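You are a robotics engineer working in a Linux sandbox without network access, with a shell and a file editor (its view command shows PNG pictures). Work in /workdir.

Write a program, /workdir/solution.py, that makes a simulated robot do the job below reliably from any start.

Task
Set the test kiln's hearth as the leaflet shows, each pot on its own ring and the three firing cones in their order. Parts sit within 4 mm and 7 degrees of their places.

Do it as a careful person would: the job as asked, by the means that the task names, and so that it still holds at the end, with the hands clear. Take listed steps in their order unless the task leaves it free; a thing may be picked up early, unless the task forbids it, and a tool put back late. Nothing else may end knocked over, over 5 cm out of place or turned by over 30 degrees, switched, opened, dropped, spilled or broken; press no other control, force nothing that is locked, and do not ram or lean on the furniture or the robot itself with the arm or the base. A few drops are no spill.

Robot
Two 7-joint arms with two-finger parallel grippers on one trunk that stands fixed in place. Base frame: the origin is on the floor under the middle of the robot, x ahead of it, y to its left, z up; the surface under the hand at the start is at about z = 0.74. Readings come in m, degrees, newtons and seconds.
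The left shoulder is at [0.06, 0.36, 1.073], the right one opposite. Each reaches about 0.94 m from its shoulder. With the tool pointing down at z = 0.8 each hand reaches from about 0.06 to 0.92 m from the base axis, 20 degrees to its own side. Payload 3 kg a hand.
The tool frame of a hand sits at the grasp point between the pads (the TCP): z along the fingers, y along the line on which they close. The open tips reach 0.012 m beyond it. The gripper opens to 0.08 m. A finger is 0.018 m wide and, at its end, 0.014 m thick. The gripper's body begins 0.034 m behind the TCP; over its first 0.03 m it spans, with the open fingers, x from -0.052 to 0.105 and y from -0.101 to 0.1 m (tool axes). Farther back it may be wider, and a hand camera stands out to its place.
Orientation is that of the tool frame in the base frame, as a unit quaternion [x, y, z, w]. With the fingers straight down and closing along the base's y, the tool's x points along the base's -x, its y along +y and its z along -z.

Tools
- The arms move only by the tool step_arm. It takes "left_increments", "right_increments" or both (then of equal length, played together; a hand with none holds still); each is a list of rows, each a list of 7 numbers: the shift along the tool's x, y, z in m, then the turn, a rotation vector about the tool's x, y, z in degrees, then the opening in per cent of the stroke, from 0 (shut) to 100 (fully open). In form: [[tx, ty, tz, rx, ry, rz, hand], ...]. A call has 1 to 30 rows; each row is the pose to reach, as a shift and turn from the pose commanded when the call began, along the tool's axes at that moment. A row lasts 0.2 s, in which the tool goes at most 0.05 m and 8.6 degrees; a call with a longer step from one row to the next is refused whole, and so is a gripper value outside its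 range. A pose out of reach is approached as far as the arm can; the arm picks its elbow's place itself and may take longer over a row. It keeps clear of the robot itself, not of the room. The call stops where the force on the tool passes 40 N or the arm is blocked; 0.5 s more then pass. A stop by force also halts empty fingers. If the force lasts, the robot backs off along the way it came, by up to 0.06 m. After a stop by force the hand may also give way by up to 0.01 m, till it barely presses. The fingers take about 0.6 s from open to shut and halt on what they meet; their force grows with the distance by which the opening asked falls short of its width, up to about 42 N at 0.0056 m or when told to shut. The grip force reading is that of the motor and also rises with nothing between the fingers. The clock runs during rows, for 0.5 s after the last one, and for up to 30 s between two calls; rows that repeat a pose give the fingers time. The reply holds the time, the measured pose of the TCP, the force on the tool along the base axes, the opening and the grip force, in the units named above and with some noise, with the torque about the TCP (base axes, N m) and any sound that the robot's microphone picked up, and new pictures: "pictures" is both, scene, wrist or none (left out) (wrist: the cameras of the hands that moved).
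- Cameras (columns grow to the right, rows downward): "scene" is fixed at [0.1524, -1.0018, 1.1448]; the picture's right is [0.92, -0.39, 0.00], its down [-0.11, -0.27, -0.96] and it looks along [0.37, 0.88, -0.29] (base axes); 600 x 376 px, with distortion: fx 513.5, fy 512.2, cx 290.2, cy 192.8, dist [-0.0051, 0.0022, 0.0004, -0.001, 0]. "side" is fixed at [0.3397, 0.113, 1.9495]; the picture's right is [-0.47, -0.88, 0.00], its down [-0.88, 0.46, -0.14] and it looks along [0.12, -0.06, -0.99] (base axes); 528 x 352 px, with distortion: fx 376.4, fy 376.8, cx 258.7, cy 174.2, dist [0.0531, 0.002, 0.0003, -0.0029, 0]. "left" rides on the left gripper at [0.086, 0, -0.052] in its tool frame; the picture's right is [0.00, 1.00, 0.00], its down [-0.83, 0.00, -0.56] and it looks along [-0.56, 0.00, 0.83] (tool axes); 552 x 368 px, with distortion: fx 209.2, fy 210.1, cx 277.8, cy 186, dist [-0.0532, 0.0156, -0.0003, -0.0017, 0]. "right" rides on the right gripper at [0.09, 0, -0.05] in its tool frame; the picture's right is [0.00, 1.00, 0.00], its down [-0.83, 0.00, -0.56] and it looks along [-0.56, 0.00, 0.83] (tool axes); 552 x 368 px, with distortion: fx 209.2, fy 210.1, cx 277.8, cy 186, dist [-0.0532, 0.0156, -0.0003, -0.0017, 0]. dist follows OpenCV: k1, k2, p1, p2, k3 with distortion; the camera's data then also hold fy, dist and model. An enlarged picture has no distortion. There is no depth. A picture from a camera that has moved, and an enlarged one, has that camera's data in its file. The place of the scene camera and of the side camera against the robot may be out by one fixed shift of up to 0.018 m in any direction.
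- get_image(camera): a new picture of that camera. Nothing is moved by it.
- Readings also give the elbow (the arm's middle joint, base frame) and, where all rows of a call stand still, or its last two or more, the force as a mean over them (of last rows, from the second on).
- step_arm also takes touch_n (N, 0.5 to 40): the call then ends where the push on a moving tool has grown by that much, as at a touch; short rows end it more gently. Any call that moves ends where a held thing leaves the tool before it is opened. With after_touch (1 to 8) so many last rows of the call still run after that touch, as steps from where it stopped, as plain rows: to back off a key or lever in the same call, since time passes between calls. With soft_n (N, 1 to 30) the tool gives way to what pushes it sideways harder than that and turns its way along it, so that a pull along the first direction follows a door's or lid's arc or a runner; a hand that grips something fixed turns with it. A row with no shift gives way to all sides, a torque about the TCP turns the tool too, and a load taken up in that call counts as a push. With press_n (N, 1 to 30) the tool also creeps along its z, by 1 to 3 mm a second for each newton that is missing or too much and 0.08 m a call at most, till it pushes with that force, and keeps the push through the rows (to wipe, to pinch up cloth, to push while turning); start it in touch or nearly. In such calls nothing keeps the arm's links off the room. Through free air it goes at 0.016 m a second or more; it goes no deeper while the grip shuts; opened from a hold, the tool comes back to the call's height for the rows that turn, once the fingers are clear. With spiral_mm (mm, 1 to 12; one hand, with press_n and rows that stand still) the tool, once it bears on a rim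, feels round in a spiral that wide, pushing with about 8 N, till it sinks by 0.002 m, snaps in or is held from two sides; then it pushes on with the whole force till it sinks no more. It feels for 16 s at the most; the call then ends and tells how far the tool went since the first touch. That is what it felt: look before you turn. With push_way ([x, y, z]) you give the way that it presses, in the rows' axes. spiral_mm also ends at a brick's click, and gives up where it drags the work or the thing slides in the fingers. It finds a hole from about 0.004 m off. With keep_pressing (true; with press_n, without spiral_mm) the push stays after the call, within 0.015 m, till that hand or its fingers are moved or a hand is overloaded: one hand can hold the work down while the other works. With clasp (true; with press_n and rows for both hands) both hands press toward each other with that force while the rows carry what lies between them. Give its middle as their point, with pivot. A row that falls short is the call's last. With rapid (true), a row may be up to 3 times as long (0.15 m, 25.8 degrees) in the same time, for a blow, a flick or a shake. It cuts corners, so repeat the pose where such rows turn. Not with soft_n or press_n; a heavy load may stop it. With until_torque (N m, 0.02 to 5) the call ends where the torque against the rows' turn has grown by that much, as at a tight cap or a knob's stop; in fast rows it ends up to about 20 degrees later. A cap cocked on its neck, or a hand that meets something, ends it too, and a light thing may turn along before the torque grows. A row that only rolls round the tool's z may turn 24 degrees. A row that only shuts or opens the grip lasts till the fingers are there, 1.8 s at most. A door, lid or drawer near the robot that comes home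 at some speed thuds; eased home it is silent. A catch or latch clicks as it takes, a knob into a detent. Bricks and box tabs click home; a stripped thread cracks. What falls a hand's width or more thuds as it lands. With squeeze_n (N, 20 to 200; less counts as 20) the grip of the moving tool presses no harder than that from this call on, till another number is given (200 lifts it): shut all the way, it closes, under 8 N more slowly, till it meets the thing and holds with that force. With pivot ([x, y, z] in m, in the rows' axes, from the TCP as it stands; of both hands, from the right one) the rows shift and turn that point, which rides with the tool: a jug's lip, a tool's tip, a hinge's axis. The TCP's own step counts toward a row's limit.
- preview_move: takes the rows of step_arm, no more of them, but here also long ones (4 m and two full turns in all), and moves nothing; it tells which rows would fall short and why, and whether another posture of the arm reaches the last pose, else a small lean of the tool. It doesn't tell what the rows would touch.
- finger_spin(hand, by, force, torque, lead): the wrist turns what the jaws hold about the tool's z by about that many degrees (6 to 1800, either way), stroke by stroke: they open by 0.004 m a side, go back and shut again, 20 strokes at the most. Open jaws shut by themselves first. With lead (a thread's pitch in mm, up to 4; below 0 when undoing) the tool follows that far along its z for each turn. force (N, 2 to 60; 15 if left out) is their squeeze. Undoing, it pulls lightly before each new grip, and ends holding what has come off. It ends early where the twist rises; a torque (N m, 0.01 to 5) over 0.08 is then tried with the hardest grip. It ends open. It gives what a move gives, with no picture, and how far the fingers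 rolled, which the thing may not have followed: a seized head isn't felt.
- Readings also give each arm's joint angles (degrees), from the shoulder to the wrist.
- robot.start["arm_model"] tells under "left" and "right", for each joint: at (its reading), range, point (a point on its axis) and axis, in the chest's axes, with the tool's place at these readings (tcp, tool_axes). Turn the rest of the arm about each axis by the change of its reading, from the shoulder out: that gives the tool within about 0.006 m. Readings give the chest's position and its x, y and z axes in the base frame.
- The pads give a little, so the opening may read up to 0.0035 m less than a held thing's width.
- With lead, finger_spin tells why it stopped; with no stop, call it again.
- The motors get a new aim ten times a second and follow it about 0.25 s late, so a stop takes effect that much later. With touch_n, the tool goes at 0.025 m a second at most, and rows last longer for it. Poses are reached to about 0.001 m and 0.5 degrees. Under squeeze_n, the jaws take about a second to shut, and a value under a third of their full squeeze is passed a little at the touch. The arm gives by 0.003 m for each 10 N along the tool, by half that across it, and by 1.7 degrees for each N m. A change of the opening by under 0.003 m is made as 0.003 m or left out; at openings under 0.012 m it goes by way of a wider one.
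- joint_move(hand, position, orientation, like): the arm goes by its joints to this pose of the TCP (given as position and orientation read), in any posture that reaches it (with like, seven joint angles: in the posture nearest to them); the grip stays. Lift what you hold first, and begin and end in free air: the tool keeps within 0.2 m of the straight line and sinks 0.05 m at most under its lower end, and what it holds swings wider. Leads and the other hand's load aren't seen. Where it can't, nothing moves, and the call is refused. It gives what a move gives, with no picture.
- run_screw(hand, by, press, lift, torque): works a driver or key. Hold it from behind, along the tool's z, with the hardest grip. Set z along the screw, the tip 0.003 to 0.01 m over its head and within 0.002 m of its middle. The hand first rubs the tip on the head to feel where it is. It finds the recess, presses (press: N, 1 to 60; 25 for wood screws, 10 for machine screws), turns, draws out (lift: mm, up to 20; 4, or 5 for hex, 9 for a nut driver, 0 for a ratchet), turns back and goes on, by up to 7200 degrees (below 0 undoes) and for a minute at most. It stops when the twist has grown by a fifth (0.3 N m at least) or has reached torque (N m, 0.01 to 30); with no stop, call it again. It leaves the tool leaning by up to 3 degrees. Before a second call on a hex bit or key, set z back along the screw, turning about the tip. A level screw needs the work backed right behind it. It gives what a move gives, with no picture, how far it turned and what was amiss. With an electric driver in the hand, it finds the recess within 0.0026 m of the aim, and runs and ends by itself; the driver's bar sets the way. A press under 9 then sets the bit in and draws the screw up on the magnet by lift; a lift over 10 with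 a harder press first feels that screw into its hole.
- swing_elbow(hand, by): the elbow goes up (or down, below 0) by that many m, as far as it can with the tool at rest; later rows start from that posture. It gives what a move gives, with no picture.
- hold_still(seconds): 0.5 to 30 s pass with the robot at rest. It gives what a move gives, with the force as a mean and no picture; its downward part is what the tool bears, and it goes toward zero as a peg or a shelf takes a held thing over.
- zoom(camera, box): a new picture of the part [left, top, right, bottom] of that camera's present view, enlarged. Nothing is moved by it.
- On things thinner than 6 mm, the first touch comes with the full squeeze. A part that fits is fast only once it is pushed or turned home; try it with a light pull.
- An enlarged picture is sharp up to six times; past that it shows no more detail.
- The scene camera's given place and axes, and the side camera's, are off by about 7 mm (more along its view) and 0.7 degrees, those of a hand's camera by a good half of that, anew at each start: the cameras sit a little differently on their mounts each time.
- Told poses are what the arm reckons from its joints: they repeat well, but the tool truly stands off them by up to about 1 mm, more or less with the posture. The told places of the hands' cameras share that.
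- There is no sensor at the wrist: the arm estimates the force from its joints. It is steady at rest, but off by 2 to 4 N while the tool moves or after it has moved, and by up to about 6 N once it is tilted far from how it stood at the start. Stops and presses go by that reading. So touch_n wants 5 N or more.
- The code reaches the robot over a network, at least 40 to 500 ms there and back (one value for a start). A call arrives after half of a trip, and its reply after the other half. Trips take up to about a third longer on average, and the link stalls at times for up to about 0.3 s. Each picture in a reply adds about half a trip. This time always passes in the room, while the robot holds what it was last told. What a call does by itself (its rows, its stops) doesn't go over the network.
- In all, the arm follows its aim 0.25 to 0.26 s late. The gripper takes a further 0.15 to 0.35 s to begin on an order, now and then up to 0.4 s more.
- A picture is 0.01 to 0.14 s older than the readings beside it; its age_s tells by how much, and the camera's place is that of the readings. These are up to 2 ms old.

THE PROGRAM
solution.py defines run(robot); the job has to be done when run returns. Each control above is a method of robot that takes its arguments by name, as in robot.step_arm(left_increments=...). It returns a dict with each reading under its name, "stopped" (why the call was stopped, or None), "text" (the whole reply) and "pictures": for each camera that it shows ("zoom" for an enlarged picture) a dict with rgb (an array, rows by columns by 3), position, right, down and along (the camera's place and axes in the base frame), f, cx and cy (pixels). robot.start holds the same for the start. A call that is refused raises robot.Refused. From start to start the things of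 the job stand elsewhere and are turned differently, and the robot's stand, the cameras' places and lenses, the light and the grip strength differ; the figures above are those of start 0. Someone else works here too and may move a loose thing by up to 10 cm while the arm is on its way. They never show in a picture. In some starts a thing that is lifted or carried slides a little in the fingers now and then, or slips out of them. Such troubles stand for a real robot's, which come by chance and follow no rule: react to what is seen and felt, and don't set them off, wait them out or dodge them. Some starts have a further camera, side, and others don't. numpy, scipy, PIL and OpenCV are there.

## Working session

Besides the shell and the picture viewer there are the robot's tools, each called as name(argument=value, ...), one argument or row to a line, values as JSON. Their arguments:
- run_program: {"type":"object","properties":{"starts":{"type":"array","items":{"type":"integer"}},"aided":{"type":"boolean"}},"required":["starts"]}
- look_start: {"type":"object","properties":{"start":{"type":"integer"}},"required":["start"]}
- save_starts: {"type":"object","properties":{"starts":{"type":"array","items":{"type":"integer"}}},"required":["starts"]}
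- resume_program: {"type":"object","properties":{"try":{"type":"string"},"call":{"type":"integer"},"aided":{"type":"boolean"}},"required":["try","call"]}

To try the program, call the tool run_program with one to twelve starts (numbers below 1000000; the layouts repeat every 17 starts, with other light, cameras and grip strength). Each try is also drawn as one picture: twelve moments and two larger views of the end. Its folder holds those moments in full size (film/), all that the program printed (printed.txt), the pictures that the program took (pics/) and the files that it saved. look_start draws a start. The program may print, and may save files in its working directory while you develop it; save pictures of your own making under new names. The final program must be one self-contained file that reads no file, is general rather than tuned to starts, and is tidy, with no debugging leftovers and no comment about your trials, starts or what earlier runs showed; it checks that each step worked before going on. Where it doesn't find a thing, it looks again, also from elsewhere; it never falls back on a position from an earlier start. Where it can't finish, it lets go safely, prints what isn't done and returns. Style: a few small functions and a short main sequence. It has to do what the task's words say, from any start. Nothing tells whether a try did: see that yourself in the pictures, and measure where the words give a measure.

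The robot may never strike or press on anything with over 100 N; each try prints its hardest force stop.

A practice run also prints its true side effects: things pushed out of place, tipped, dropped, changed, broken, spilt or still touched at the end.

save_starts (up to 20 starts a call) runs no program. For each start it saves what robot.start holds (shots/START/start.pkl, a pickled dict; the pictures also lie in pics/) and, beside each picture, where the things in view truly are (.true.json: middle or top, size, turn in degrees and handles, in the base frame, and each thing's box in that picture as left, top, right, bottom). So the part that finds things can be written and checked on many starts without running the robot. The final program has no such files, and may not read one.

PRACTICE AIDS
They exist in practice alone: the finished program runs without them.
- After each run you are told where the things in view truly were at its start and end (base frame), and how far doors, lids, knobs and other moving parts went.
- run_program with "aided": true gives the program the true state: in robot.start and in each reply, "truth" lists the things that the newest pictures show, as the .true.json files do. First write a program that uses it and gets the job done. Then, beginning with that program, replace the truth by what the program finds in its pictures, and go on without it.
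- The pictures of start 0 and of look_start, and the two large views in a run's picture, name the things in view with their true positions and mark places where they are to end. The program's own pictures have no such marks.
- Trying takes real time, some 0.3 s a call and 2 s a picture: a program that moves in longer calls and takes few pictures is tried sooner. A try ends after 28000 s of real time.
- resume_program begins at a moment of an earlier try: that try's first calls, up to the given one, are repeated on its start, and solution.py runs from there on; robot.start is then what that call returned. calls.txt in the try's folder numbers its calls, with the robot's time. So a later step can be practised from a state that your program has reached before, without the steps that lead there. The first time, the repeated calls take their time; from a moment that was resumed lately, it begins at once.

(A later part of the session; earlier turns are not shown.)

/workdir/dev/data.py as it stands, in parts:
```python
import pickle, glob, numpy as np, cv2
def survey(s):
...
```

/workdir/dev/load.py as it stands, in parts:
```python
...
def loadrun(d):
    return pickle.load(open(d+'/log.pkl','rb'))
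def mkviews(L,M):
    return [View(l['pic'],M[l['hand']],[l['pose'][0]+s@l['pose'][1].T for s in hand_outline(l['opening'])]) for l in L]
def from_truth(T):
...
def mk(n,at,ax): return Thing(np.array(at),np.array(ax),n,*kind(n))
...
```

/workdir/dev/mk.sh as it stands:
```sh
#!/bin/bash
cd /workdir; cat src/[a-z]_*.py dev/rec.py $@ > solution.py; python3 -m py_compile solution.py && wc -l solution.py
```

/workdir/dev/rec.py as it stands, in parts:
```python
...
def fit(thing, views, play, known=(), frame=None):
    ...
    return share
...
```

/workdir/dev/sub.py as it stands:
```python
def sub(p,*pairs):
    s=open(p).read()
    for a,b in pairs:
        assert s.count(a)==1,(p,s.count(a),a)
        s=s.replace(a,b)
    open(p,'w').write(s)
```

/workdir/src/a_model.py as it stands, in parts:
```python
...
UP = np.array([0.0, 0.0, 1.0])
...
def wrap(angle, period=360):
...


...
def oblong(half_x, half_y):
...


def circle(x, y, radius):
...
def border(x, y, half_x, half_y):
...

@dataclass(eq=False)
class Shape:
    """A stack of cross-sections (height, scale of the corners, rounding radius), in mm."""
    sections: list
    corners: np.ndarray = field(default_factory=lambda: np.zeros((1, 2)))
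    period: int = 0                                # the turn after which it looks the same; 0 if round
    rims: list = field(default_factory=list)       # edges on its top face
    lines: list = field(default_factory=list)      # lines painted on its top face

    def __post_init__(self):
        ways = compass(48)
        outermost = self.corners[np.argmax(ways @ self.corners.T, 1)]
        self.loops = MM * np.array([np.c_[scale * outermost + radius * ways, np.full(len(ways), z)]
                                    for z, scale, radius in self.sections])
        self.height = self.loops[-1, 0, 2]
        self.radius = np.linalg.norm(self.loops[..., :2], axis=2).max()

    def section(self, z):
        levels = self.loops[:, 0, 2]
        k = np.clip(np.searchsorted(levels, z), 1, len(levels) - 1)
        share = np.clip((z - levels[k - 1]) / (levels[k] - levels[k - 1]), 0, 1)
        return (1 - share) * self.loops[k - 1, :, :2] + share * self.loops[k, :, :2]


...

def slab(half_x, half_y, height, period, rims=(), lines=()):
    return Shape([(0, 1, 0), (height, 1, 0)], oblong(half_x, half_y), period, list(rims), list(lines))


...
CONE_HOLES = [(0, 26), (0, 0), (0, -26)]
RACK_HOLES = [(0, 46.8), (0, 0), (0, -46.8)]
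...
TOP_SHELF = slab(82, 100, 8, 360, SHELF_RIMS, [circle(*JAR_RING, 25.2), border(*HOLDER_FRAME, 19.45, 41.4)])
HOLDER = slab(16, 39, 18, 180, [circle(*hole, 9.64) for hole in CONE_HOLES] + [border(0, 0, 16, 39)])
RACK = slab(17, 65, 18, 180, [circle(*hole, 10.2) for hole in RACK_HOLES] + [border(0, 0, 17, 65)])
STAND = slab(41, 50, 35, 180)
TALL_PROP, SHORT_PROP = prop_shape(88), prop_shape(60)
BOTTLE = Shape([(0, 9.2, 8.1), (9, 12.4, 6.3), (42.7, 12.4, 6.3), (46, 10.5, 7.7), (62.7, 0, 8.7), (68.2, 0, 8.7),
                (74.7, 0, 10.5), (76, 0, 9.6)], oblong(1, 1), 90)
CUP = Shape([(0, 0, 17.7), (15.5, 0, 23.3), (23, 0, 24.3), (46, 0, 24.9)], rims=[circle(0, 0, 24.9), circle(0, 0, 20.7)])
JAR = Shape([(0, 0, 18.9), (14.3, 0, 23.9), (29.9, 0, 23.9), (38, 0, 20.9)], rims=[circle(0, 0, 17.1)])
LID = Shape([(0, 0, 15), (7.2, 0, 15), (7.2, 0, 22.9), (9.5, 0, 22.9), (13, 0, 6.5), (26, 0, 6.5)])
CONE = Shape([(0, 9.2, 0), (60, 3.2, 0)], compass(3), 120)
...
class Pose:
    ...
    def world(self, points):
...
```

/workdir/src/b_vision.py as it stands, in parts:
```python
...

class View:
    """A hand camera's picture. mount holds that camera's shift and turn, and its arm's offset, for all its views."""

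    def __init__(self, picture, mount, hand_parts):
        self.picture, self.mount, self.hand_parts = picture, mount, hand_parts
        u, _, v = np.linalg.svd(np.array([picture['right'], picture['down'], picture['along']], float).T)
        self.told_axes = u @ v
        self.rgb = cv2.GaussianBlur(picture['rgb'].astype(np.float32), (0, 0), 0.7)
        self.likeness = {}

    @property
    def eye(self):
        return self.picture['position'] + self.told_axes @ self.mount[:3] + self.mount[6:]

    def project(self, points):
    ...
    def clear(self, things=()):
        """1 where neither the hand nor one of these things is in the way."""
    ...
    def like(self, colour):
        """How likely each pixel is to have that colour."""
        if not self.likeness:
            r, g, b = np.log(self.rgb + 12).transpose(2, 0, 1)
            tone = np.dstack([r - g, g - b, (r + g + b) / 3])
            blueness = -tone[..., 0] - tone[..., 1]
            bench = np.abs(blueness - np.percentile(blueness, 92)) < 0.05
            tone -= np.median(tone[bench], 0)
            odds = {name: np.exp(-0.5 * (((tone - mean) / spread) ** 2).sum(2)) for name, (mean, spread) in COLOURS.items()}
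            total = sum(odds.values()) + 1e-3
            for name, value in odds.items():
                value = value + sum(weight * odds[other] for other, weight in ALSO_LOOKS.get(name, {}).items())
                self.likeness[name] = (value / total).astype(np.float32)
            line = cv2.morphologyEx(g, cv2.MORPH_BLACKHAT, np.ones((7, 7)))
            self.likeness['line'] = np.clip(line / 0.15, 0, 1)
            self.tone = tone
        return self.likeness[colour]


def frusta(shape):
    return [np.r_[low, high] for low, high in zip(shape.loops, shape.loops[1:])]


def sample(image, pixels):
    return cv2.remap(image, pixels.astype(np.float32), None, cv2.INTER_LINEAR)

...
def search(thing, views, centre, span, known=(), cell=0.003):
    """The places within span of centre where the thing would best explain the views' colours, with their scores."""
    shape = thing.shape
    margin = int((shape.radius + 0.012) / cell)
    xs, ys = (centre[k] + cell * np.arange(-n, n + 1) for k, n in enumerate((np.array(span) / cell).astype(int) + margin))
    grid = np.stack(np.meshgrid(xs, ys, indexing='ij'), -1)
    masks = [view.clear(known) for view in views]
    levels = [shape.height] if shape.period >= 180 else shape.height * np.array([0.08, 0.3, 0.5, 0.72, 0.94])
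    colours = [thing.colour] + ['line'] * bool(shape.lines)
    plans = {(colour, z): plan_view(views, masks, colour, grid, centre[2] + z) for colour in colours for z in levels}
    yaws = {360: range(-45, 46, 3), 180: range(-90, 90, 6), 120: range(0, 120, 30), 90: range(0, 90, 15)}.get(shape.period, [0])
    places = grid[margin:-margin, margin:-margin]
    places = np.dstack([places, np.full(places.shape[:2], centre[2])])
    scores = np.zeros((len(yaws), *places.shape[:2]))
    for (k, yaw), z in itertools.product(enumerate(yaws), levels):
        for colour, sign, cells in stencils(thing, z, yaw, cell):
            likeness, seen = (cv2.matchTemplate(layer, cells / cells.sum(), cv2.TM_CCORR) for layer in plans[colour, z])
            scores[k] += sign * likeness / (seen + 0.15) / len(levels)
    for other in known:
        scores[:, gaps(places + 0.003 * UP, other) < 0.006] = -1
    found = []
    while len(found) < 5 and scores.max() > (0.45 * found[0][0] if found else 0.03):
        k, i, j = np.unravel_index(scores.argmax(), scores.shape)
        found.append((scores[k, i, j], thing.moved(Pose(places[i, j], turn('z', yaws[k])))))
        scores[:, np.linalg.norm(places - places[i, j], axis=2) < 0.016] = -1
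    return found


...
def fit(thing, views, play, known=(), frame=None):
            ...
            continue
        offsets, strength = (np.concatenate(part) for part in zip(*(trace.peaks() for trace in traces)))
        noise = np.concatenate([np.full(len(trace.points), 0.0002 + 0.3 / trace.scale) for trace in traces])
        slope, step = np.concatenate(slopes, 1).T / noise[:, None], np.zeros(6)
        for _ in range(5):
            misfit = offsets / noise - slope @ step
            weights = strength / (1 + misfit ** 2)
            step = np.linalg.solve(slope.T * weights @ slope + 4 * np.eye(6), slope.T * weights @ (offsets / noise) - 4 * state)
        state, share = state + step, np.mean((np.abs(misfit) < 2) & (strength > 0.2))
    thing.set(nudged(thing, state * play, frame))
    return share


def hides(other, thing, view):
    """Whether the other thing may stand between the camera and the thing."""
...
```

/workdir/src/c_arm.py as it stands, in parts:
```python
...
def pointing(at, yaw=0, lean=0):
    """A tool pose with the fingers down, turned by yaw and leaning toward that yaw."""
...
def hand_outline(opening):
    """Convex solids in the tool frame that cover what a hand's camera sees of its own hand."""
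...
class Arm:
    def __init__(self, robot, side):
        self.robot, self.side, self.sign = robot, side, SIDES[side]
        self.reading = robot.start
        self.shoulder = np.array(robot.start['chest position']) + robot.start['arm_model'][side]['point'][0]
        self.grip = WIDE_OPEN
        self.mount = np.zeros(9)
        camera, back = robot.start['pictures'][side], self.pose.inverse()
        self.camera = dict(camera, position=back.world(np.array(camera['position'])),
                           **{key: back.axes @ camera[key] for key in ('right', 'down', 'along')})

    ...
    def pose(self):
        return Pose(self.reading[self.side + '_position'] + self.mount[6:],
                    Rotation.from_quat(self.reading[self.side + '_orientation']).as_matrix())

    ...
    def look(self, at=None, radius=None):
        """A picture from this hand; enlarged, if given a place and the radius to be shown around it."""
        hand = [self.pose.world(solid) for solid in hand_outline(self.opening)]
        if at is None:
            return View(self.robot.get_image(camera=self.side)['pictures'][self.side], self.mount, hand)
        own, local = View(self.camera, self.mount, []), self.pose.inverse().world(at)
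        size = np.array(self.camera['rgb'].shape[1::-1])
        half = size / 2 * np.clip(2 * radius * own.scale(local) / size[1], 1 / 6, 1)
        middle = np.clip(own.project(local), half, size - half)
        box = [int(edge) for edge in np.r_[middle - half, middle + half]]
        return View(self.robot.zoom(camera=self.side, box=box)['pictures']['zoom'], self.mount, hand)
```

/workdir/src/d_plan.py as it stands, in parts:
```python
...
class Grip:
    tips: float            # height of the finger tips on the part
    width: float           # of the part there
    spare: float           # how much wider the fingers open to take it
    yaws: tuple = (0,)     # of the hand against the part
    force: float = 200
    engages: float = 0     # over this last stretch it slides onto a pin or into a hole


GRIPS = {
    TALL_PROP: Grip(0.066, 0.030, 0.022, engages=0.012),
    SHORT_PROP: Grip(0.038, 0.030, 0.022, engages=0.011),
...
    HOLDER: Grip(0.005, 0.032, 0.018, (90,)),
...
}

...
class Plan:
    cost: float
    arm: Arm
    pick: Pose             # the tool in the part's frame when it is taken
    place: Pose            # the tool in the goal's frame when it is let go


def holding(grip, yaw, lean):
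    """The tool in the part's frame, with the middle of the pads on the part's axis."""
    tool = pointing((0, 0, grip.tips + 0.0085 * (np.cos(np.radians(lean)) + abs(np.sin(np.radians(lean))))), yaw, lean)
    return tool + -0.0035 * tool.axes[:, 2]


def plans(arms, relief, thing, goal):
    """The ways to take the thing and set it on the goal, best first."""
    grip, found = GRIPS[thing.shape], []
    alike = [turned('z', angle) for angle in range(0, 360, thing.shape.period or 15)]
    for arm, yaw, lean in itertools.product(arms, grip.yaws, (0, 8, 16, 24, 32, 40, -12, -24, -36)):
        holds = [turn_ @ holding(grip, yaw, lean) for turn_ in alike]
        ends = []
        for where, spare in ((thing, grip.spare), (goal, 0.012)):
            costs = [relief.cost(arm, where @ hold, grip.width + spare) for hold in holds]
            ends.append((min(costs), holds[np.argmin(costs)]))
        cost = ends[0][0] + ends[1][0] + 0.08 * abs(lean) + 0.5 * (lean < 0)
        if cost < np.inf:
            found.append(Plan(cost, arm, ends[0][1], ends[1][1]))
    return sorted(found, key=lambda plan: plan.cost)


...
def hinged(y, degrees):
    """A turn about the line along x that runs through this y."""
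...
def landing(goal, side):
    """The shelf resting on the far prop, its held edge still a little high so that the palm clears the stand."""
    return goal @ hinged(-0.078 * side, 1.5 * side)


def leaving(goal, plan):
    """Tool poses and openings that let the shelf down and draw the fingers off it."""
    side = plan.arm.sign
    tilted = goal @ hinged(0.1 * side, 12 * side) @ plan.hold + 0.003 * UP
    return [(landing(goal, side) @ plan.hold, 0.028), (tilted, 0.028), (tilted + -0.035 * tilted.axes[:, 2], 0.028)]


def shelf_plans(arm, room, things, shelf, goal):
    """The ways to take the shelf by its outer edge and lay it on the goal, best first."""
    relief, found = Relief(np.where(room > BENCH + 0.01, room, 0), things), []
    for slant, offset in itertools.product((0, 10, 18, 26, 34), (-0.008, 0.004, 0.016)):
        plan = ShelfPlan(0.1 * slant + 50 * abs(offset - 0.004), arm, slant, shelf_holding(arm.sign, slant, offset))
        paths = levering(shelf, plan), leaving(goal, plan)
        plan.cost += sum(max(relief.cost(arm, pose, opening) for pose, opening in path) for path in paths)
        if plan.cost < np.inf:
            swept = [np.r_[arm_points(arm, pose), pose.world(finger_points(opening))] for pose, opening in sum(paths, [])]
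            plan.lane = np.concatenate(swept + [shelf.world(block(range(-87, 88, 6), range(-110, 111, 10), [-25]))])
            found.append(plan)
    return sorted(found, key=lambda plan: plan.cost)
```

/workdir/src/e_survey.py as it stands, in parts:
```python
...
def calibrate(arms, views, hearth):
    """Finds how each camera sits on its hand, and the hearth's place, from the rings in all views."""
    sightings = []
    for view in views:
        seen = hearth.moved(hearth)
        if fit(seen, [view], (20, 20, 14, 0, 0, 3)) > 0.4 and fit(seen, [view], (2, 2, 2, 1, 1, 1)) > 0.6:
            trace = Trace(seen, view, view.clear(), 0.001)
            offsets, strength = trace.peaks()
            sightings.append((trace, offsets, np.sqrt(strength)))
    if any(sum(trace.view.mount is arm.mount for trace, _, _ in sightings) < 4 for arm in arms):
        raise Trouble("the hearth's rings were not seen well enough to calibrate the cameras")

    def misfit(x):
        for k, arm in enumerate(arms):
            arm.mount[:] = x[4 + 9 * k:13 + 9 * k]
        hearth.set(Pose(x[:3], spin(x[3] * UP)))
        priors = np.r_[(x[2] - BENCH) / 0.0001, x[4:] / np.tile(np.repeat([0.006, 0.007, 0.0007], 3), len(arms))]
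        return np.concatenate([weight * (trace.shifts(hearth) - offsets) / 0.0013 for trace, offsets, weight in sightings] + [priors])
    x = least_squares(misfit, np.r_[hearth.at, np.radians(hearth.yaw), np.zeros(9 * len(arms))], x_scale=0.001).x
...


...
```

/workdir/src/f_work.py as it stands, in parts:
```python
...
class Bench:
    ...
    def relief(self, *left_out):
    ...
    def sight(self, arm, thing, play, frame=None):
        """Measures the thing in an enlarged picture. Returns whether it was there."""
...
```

View /tmp/m.png

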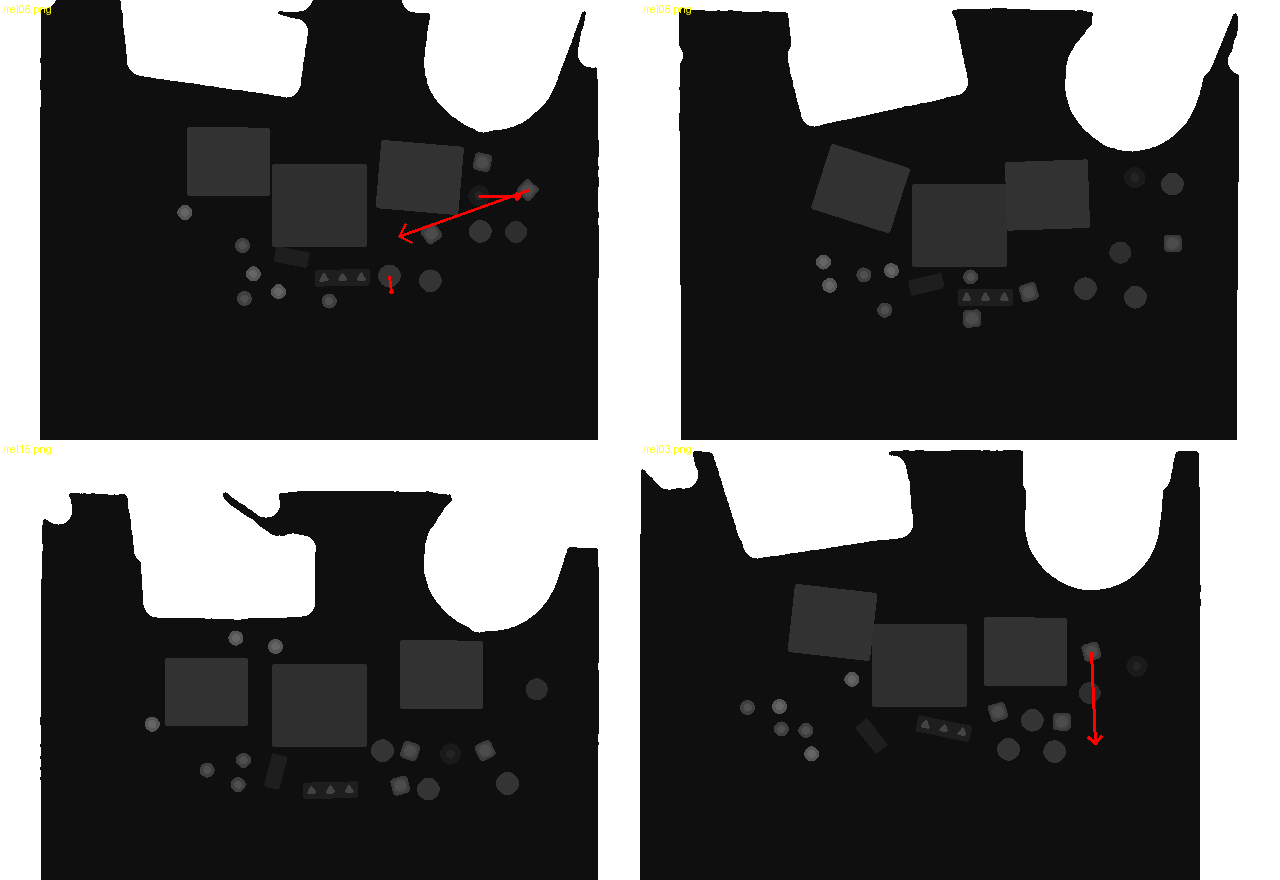

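```bash
cd /workdir; python3 - <<'EOF'
import sys; sys.path.insert(0,'dev')
from sub import sub
sub('src/d_plan.py',
('''    engages: float = 0     # over this last stretch it slides onto a pin or into a hole
''','''    engages: float = 0     # over this last stretch it slides onto a pin or into a hole
    centre: tuple = (0, 0)         # between the fingers
    cost: float = 0
'''),
('''    TALL_PROP: Grip(0.066, 0.030, 0.022, engages=0.012),
    SHORT_PROP: Grip(0.038, 0.030, 0.022, engages=0.011),
    BOTTLE: Grip(0.062, 0.018, 0.022, tuple(range(0, 90, 15))),
    CUP: Grip(0.028, 0.048, 0.018),
    JAR: Grip(0.012, 0.047, 0.018),
    LID: Grip(0.0145, 0.013, 0.022, engages=0.007),
    HOLDER: Grip(0.005, 0.032, 0.018, (90,)),
    CONE: Grip(0.027, 0.0084, 0.012, (90, 270), 20, engages=0.013),
''','''    TALL_PROP: [Grip(0.066, 0.030, 0.022, engages=0.012)],
    SHORT_PROP: [Grip(0.038, 0.030, 0.022, engages=0.011), Grip(0.046, 0.030, 0.012, engages=0.011, cost=3)],
    BOTTLE: [Grip(0.062, 0.018, 0.022, ANY_SIDE), Grip(0.066, 0.018, 0.014, ANY_SIDE, cost=3)],
    CUP: [Grip(0.028, 0.048, 0.018), Grip(0.034, 0.048, 0.010, cost=3)],
    JAR: [Grip(0.012, 0.047, 0.018), Grip(0.019, 0.047, 0.010, cost=3)],
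    LID: [Grip(0.0145, 0.013, 0.022, engages=0.007)],
    HOLDER: [Grip(0.005, 0.0315, 0.018, (90,)), Grip(0.009, 0.078, 0.002, cost=9),
             *(Grip(0.009, 0.0315, 0.010, (90,), centre=(0, y), cost=2 + 100 * abs(y)) for y in (0, 0.022, -0.022))],
    CONE: [Grip(tips, width, 0.012, (90, 270), 20, 0.013, (width / 6, 0), cost) for tips, width, cost in (
        (0.027, 0.0084, 0), (0.039, 0.0072, 3))],
'''),
("GRIPS = {","ANY_SIDE = tuple(range(0, 90, 15))\nGRIPS = {"),
("    arm: Arm\n    pick: Pose ","    arm: Arm\n    grip: Grip\n    pick: Pose "),
("pointing((0, 0, grip.tips","pointing((*grip.centre, grip.tips"),
('''    grip, found = GRIPS[thing.shape], []
''','''    found = []
'''),
('''    for arm, yaw, lean in itertools.product(arms, grip.yaws, (0, 8, 16, 24, 32, 40, -12, -24, -36)):
        holds = [turn_ @ holding(grip, yaw, lean) for turn_ in alike]
        ends = []
        for where, spare in ((thing, grip.spare), (goal, 0.012)):
            costs = [relief.cost(arm, where @ hold, grip.width + spare) for hold in holds]
            ends.append((min(costs), holds[np.argmin(costs)]))
        cost = ends[0][0] + ends[1][0] + 0.08 * abs(lean) + 0.5 * (lean < 0)
        if cost < np.inf:
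            found.append(Plan(cost, arm, ends[0][1], ends[1][1]))
''','''    for grip, lean, arm in itertools.product(GRIPS[thing.shape], (0, 8, -12, 16, 24, -24, 32, -36, 40), arms):
        awkward = grip.cost + 0.08 * abs(lean) + 0.5 * (lean < 0)
        if sum(plan.cost < awkward for plan in found) > 3:
            continue
        for yaw in grip.yaws:
            holds = [same @ holding(grip, yaw, lean) for same in alike]
            picks = [relief.cost(arm, thing @ hold, grip.width + grip.spare) for hold in holds]
            if min(picks) < np.inf:
                places = [relief.cost(arm, goal @ hold, grip.width + min(grip.spare, 0.012)) for hold in holds]
                if min(places) < np.inf:
                    found.append(Plan(awkward + min(picks) + min(places), arm, grip, holds[np.argmin(picks)], holds[np.argmin(places)]))
'''),
("hinged(-0.078 * side, 1.5 * side)","hinged(-0.078 * side, 3.5 * side)"),
("so that the palm clears the stand","so that the palm clears the hearth"),
('''    tilted = goal @ hinged(0.1 * side, 12 * side) @ plan.hold + 0.003 * UP
    return [(landing(goal, side) @ plan.hold, 0.028), (tilted, 0.028), (tilted + -0.035 * tilted.axes[:, 2], 0.028)]''',
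'''    tilted = goal @ hinged(0.1 * side, 12 * side) @ plan.hold + 0.008 * UP
    return [(pose, 0.038) for pose in (landing(goal, side) @ plan.hold, tilted, tilted + -0.035 * tilted.axes[:, 2])]'''),
("(0, 10, 18, 26, 34), (-0.008","(0, 10, 18, 26, 34, 42), (-0.008"),
)
EOF
sed -i 's/^            if not P or P\[0\].cost>6: line+=.*/            if not P or P[0].cost>6: line+="%s %s; "%(t.name,(round(P[0].cost),GRIPS[t.shape].index(P[0].grip)) if P else "NONE")/' dev/t10.py
export OMP_NUM_THREADS=1; (python3 dev/t10.py 3 6 7 > /tmp/a.txt 2>&1 &  python3 dev/t10.py 8 15 12 11 0 > /tmp/b.txt 2>&1; wait); cat /tmp/a.txt /tmp/b.txt
```

```text
3 front -0.258 thr (7, 18, -12, 4); top (1, 0, 4, 51); yellow cone (7, 1);  6
6 front -0.260 [aside red cup [ 0.   -0.01]] [aside cone holder [-0.07 -0.49]] [aside lid [-0.16 -0.06]] black bottle (7, 0); thr (8, 18, -12, 14); red cup (10, 0); top (2, 10, 2, 37); yellow cone (7, 0);  34
7 front -0.258 [aside short prop [-0.07  0.02]] [aside lid [-0.   -0.04]] thr (3, 10, 2, 28); red cup (7, 0); top (1, 0, 4, 27);  24
8 front -0.258 [aside cone holder [-0.03  0.36]] thr (10, 26, -1, 33); top (3, 18, 0, 6);  9
15 front -0.255 thr (2, 0, 4, 69); top (2, 0, 4, 91); cone holder (7, 3);  5
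12 front -0.255 [aside jar [-0.03 -0.03]] green bottle (6, 0); thr (2, 0, 4, 7); top (1, 0, 4, 38); cone holder (7, 4);  15
11 front -0.258 [aside cone holder [-0.09 -0.68]] [aside lid [-0.04  0.01]] green bottle (8, 0); blue bottle (7, 0); thr (2, 0, 4, 78); top (1, 0, 4, 22); yellow cone (7, 0); green cone (6, 0);  15
0 front -0.255 thr (1, 0, 4, 22); top (1, 0, 4, 51);  5
```

```bash
cd /workdir; OMP_NUM_THREADS=1 python3 - <<'EOF'
import sys; sys.path.insert(0,'dev')
from load import *
S=pickle.load(open('dev/surveys.pkl','rb'))
for s in range(17):
    D=S[s]; V=mkviews(D['log'],D['mounts']); out=''
    for h in ('left','right'):
        T=[]
        for l,v in zip(D['log'],V):
            if l['hand']==h and 'dist' in l['pic']:
                r,g,b=np.log(v.rgb+12).transpose(2,0,1); tone=np.dstack([r-g,g-b,(r+g+b)/3]); bl=-tone[...,0]-tone[...,1]
                T.append(np.median(tone[np.abs(bl-np.percentile(bl,92))<0.05],0))
        T=np.array(T); out+=' %d %s dev %s'%(len(T),np.round(T[0],2),np.round(np.abs(T-T[0]).max(0),2))
    print(s,out)
EOF
```

```text
0  4 [-0.19 -0.1   4.61] dev [0.01 0.   0.02] 4 [-0.11 -0.08  4.78] dev [0.   0.   0.06]
1  4 [-0.14 -0.08  4.62] dev [0.   0.   0.12] 4 [-0.12 -0.08  4.68] dev [0.01 0.   0.16]
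2  4 [-0.19 -0.12  4.31] dev [0.01 0.   0.11] 4 [-0.21 -0.13  4.86] dev [0.01 0.   0.23]
3  4 [-0.16 -0.09  4.73] dev [0.   0.   0.06] 4 [-0.15 -0.06  4.75] dev [0.   0.   0.05]
4  4 [-0.21 -0.13  4.54] dev [0.01 0.   0.07] 4 [-0.19 -0.12  4.59] dev [0.   0.   0.07]
5  4 [-0.19 -0.13  4.79] dev [0.   0.   0.08] 4 [-0.18 -0.13  4.79] dev [0.01 0.   0.06]
6  4 [-0.15 -0.04  4.68] dev [0.   0.   0.12] 4 [-0.16 -0.06  4.66] dev [0.   0.   0.19]
7  4 [-0.1  -0.05  4.57] dev [0.   0.   0.05] 4 [-0.13 -0.06  4.72] dev [0.   0.   0.07]
8  4 [-0.17 -0.09  4.58] dev [0.   0.   0.05] 4 [-0.18 -0.09  4.56] dev [0.01 0.   0.13]
9  4 [-0.17 -0.06  4.48] dev [0.   0.   0.05] 4 [-0.13 -0.06  4.52] dev [0.   0.   0.16]
10  4 [-0.16 -0.08  4.61] dev [0.   0.   0.06] 4 [-0.17 -0.1   4.72] dev [0.01 0.   0.05]
11  4 [-0.16 -0.11  4.45] dev [0.   0.   0.11] 4 [-0.16 -0.11  4.51] dev [0.01 0.   0.14]
12  4 [-0.15 -0.06  4.73] dev [0.   0.   0.07] 4 [-0.17 -0.1   4.89] dev [0.   0.   0.13]
13  4 [-0.17 -0.07  4.58] dev [0.   0.   0.14] 4 [-0.12 -0.07  4.65] dev [0.   0.   0.03]
14  4 [-0.19 -0.11  4.8 ] dev [0.01 0.   0.05] 4 [-0.22 -0.14  4.72] dev [0.01 0.   0.09]
15  4 [-0.12 -0.07  4.69] dev [0.   0.   0.15] 4 [-0.16 -0.1   4.66] dev [0.   0.   0.06]
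16  4 [-0.18 -0.07  4.7 ] dev [0.01 0.   0.07] 4 [-0.16 -0.06  4.68] dev [0.   0.   0.12]
```

```bash
cd /workdir; python3 - <<'EOF'
import sys; sys.path.insert(0,'dev')
from sub import sub
sub('src/a_model.py',
("    lines: list = field(default_factory=list)      # lines painted on its top face\n","    lines: list = field(default_factory=list)      # lines painted on its top face\n    holes: list = field(default_factory=list)      # where other parts go into it\n"),
("def slab(half_x, half_y, height, period, rims=(), lines=()):\n    return Shape([(0, 1, 0), (height, 1, 0)], oblong(half_x, half_y), period, list(rims), list(lines))",
 "def slab(half_x, half_y, height, period, rims=(), lines=(), holes=()):\n    return Shape([(0, 1, 0), (height, 1, 0)], oblong(half_x, half_y), period, rims, lines, holes)"),
("+ [border(0, 0, 16, 39)])","+ [border(0, 0, 16, 39)], holes=CONE_HOLES)"),
("+ [border(0, 0, 17, 65)])","+ [border(0, 0, 17, 65)], holes=RACK_HOLES)"),
("rims=[circle(0, 0, 17.1)])","rims=[circle(0, 0, 17.1)], holes=[(0, 0)])"),
)
sub('src/b_vision.py',
('''class View:
    """A hand camera's picture. mount holds that camera's shift and turn, and its arm's offset, for all its views."""

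    def __init__(self, picture, mount, hand_parts):
        self.picture, self.mount, self.hand_parts = picture, mount, hand_parts
''','''@dataclass
class Lens:
    """What is learnt about a hand's camera, for all its pictures."""
    mount: np.ndarray = field(default_factory=lambda: np.zeros(9))         # its shift and turn, and its arm's offset
    bench: np.ndarray = None                                               # the tone in which it shows the bench


class View:
    """A hand camera's picture."""

    def __init__(self, picture, lens, hand_parts):
        self.picture, self.lens, self.mount, self.hand_parts = picture, lens, lens.mount, hand_parts
'''),
('''            blueness = -tone[..., 0] - tone[..., 1]
            bench = np.abs(blueness - np.percentile(blueness, 92)) < 0.05
            tone -= np.median(tone[bench], 0)
''','''            if self.lens.bench is None:
                blueness = -tone[..., 0] - tone[..., 1]
                self.lens.bench = np.median(tone[np.abs(blueness - np.percentile(blueness, 92)) < 0.05], 0)
            tone -= self.lens.bench
'''),
('''            self.tone = tone
        return self.likeness[colour]
''','''        return self.likeness[colour]

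    def coloured(self, thing, colour, known):
        """The share of that colour in the picture where the thing should be; nan if it is mostly out of sight."""
        hiding = [other for other in known if hides(other, thing, self)]
        shown = self.clear(hiding) - self.clear(hiding + [thing])
        whole = cv2.contourArea(cv2.convexHull(self.project(thing.world(thing.shape.loops.reshape(-1, 3))).astype(np.float32)))
        return (self.like(colour) * shown).sum() / shown.sum() if shown.sum() > 0.4 * whole + 30 else np.nan
'''),
("(strength > 0.2))","(strength > 0.25))"))
sub('src/c_arm.py',("        self.mount = np.zeros(9)\n","        self.lens = Lens()\n"),
("_position'] + self.mount[6:]","_position'] + self.lens.mount[6:]"),
("['pictures'][self.side], self.mount, hand)","['pictures'][self.side], self.lens, hand)"),
("View(self.camera, self.mount, [])","View(self.camera, self.lens, [])"),
("['pictures']['zoom'], self.mount, hand)","['pictures']['zoom'], self.lens, hand)"))
sub('src/e_survey.py',("trace.view.mount is arm.mount","trace.view.lens is arm.lens"),("arm.mount[:] =","arm.lens.mount[:] ="))
s=open('dev/rec.py').read().replace('a.mount','a.lens.mount'); open('dev/rec.py','w').write(s)
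sub('dev/load.py',("    return [View(l['pic'],M[l['hand']],[l['pose'][0]+s@l['pose'][1].T for s in hand_outline(l['opening'])]) for l in L]",
"""    if 'lens' not in M:
        M['lens']={h:Lens(M[h]) for h in ('left','right')}
    return [View(l['pic'],M['lens'][l['hand']],[l['pose'][0]+s@l['pose'][1].T for s in hand_outline(l['opening'])]) for l in L]"""),
("    return pickle.load(open(d+'/log.pkl','rb'))","""    D=pickle.load(open(d+'/log.pkl','rb'))
    for h in ('left','right'):
        for v in mkviews([l for l in D['log'] if l['hand']==h][:1],D['mounts']): v.like('bench')
    return D"""))
EOF
cat dev/t6.py; cat > dev/t13.py <<'EOF'
from load import *
for r in sys.argv[1:]:
    D=loadrun('runs/'+r); out=[]
    for l in D['log']:
        for f in l.get('fits',[]):
            v=mkviews([l],D['mounts'])[0]; t=mk(f['name'],*f['before']); known=[mk(*k) for k in f['known']]
            sh=fit(t,[v],f['play'],known,f['frame'] and Pose(*f['frame']))
            tr=[o for o in (l['truth'] or []) if np.linalg.norm(np.array(o['centre'])-t.middle)<0.008 and t.name.split()[-1] in o['name']]
            e=(np.round((t.middle-tr[0]['centre'])*1000,1),round(wrap(t.yaw-tr[0]['yaw'],90),1) if t.shape.period else '') if tr else ''
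            print(l['call'],t.name,'held' if f['play'][2] else '','%.2f own %.2f bench %.2f tilt %.1f'%(sh,v.coloured(t,t.colour,known),v.coloured(t,'bench',known),np.degrees(np.arccos(min(1,t.axes[2,2])))),e)
EOF
OMP_NUM_THREADS=1 python3 dev/t13.py 016_start0
```

```text
from load import *
import time
S=pickle.load(open('dev/surveys.pkl','rb')); W={}
LIST=[('three-ring shelf',MIDDLE_SHELF,'white',0.035),('top shelf',TOP_SHELF,'white',0.035)]+[(c+' cup',CUP,c,0) for c in ('yellow','red','white')]+[(c+' bottle',BOTTLE,c,0) for c in ('green','blue','black')]+[('short prop',SHORT_PROP,'brown',0)]*3+[('jar',JAR,'brown',0)]+[('tall prop',TALL_PROP,'tan',0)]*3+[('lid',LID,'brown',0),('rack',RACK,'tan',0),('holder',HOLDER,'brick',0)]
for s in map(int,sys.argv[1:]):
    D=S[s]; V=mkviews(D['log'],D['mounts']); T=from_truth(D['truth']); t0=time.time()
    line='%d '%s
    H=Thing(*D['hearth'],'hearth',HEARTH,'brick'); known=[H]
    for n,sh,c,z in LIST:
        t=part(n,sh,c); sc=find(t,V,H.at+(0,0,z),(0.26,0.68),known)
        line+='%s %.2f'%(n[:3],sc)
        if not sc: line+='[MISSING] '; continue
        known.append(t)
        m=[o for o in T if o.shape is sh and o.colour==c]
        if m:
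            o=min(m,key=lambda o:np.linalg.norm(o.at-t.at)); e=np.linalg.norm(o.at-t.at)*1000; dy=wrap(o.yaw-t.yaw,sh.period) if sh.period else 0
            if e>2 or abs(dy)>4: line+='[!! %.1f,%d]'%(e,dy)
        line+=' '
    print(line,round(time.time()-t0),flush=True)
    pickle.dump([(t.name,t.at,t.axes) for t in known],open('dev/worlds/world%d.pkl'%s,'wb'))
if len(sys.argv)==2: save([draw(v,known,scale=1.5) for v in V[2:6]],2)
46 tall prop  0.99 own 0.79 bench 0.03 tilt 0.0 (array([0.9, 0.9, 0.4]), '')
52 tall prop held 0.98 own 0.71 bench 0.00 tilt 0.5 (array([0.5, 0.7, 0.4]), '')
57 tall prop  0.95 own 0.88 bench 0.00 tilt 0.0 (array([0.9, 0.7, 0.4]), '')
61 tall prop  0.95 own 0.74 bench 0.03 tilt 0.0 (array([0.2, 0.6, 0.4]), '')
67 tall prop held 0.97 own 0.63 bench 0.01 tilt 0.6 (array([0.2, 0.7, 0.2]), '')
72 tall prop  0.97 own 0.77 bench 0.00 tilt 0.0 (array([0.4, 0.5, 0.4]), '')
76 tall prop  1.00 own 0.81 bench 0.03 tilt 0.0 (array([0.4, 1.5, 0.4]), '')
82 tall prop held 0.96 own 0.66 bench 0.00 tilt 0.7 (array([0.5, 0.1, 0.9]), '')
87 tall prop  0.97 own 0.75 bench 0.00 tilt 0.0 (array([-0.1, -0.1,  0.4]), '')
91 black bottle  1.00 own 0.79 bench 0.05 tilt 0.0 (array([0.2, 0.3, 0. ]), np.float64(-0.2))
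97 black bottle held 1.00 own 0.74 bench 0.01 tilt 0.3 (array([0.2, 0.4, 0.1]), np.float64(-0.3))
102 black bottle  0.99 own 0.75 bench 0.00 tilt 0.0 (array([0.4, 0.1, 0. ]), np.float64(-0.6))
109 green bottle  1.00 own 0.94 bench 0.01 tilt 0.0 (array([0.2, 1. , 0. ]), np.float64(0.4))
115 green bottle held 0.99 own 0.92 bench 0.00 tilt 0.6 (array([-0. ,  0.2, -0.4]), np.float64(0.4))
120 green bottle  1.00 own 0.91 bench 0.00 tilt 0.0 (array([-0.1,  0.6,  0. ]), np.float64(0.5))
126 blue bottle  1.00 own 0.90 bench 0.04 tilt 0.0 (array([ 0.2, -0.3,  0. ]), np.float64(-0.5))
132 blue bottle held 1.00 own 0.88 bench 0.02 tilt 1.7 (array([0. , 0.8, 0.6]), np.float64(1.7))
137 blue bottle  1.00 own 0.85 bench 0.05 tilt 0.0 (array([0.4, 0.5, 0. ]), np.float64(-0.4))
141 three-ring shelf  0.97 own 0.85 bench 0.02 tilt 0.0 (array([0.2, 0.4, 0. ]), np.float64(0.2))
155 three-ring shelf held 0.99 own 0.88 bench 0.01 tilt 1.4 (array([-0.3,  0.3, -0.6]), np.float64(-0.3))
157 three-ring shelf held 0.98 own 0.88 bench 0.01 tilt 1.7 (array([-0.2,  0.6, -0.1]), np.float64(0.2))
165 three-ring shelf held 0.90 own 0.87 bench 0.01 tilt 0.2 (array([-0. , -0.1,  0. ]), np.float64(-0.3))
171 short prop  1.00 own 0.45 bench 0.02 tilt 0.0 (array([-0.8,  0.8,  0.4]), '')
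177 short prop held 0.99 own 0.42 bench 0.01 tilt 0.3 (array([ 0.5, -0.1,  0.3]), '')
182 short prop  1.00 own 0.32 bench 0.00 tilt 0.0 (array([ 0.5,  0.4, -0.6]), '')
186 short prop  1.00 own 0.50 bench 0.03 tilt 0.0 (array([0.6, 0.4, 0.4]), '')
192 short prop held 0.99 own 0.30 bench 0.01 tilt 0.4 (array([0.1, 0.5, 0.7]), '')
197 short prop  0.98 own 0.38 bench 0.01 tilt 0.0 (array([ 0.5,  0.5, -0.6]), '')
202 short prop  1.00 own 0.40 bench 0.03 tilt 0.0 (array([0.8, 0.8, 0.4]), '')
208 short prop held 1.00 own 0.33 bench 0.01 tilt 0.6 (array([ 0.3, -0.3,  0.8]), '')
213 short prop  0.99 own 0.66 bench 0.00 tilt 0.0 (array([ 0. , -0. , -0.6]), '')
217 red cup  0.40 own 0.05 bench 0.93 tilt 0.0 
230 red cup  1.00 own 0.90 bench 0.00 tilt 0.0 (array([0.4, 0.3, 0. ]), '')
236 red cup held 0.99 own 0.82 bench 0.00 tilt 0.7 (array([0.3, 0.9, 0.9]), '')
241 red cup  0.99 own 0.77 bench 0.00 tilt 0.0 (array([0.1, 0.5, 0. ]), '')
246 white cup  1.00 own 0.94 bench 0.02 tilt 0.0 (array([-0.2,  0.7,  0. ]), '')
252 white cup held 0.97 own 0.85 bench 0.00 tilt 0.6 (array([-0. ,  0.4,  0.6]), '')
257 white cup  0.97 own 0.73 bench 0.00 tilt 0.0 (array([0.7, 0.5, 0. ]), '')
262 yellow cup  0.99 own 0.87 bench 0.01 tilt 0.0 (array([ 0.5, -0. ,  0. ]), '')
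268 yellow cup held 0.98 own 0.94 bench 0.00 tilt 0.3 (array([ 1.1,  0.7, -0.1]), '')
273 yellow cup  0.99 own 0.87 bench 0.00 tilt 0.0 (array([0.5, 0.6, 0. ]), '')
276 top shelf  0.94 own 0.89 bench 0.03 tilt 0.0 (array([-0. ,  0.4,  0. ]), np.float64(-0.1))
290 top shelf held 0.95 own 0.91 bench 0.01 tilt 1.7 (array([0.3, 1.2, 0.4]), np.float64(-0.4))
292 top shelf held 0.96 own 0.90 bench 0.02 tilt 1.6 (array([-0. ,  0.4,  0.1]), np.float64(0.1))
300 top shelf held 0.95 own 0.89 bench 0.01 tilt 0.1 (array([0.1, 0.6, 0.1]), np.float64(-0.1))
307 cone holder  1.00 own 0.43 bench 0.02 tilt 0.0 
313 cone holder held 0.98 own 0.29 bench 0.01 tilt 0.4 
318 cone holder  1.00 own 0.39 bench 0.00 tilt 0.0 
322 jar  1.00 own 0.57 bench 0.01 tilt 0.0 (array([0.5, 0.7, 0. ]), '')
328 jar held 0.91 own 0.59 bench 0.00 tilt 0.7 (array([ 0.3,  0.6, -0.2]), '')
333 jar  0.98 own 0.56 bench 0.00 tilt 0.0 (array([0.5, 0.4, 0. ]), '')
337 lid  1.00 own 0.76 bench 0.01 tilt 0.0 (array([0.5, 0.1, 0. ]), '')
343 lid held 0.96 own 0.64 bench 0.01 tilt 0.4 (array([ 0. ,  0.9, -1.1]), '')
348 lid  0.81 own 0.78 bench 0.01 tilt 0.0 (array([0.6, 0.8, 0. ]), '')
352 pink cone  0.86 own 0.79 bench 0.00 tilt 0.0 
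358 pink cone held 1.00 own 0.91 bench 0.00 tilt 0.4 
363 pink cone  0.86 own 0.83 bench 0.00 tilt 0.0 
367 pink cone  0.88 own 0.80 bench 0.00 tilt 0.0 
373 pink cone held 1.00 own 0.90 bench 0.01 tilt 0.5 
378 pink cone  0.90 own 0.81 bench 0.00 tilt 0.0 
382 yellow cone  0.91 own 0.92 bench 0.00 tilt 0.0 
388 yellow cone held 1.00 own 0.93 bench 0.00 tilt 1.6 
393 yellow cone  0.84 own 0.81 bench 0.00 tilt 0.0 
398 yellow cone  0.88 own 0.85 bench 0.00 tilt 0.0 
404 yellow cone held 1.00 own 0.94 bench 0.00 tilt 1.2 
409 yellow cone  0.90 own 0.85 bench 0.00 tilt 0.0 
413 green cone  0.88 own 0.84 bench 0.00 tilt 0.0 
419 green cone held 1.00 own 0.89 bench 0.00 tilt 0.4 
424 green cone  0.84 own 0.82 bench 0.00 tilt 0.0 
```

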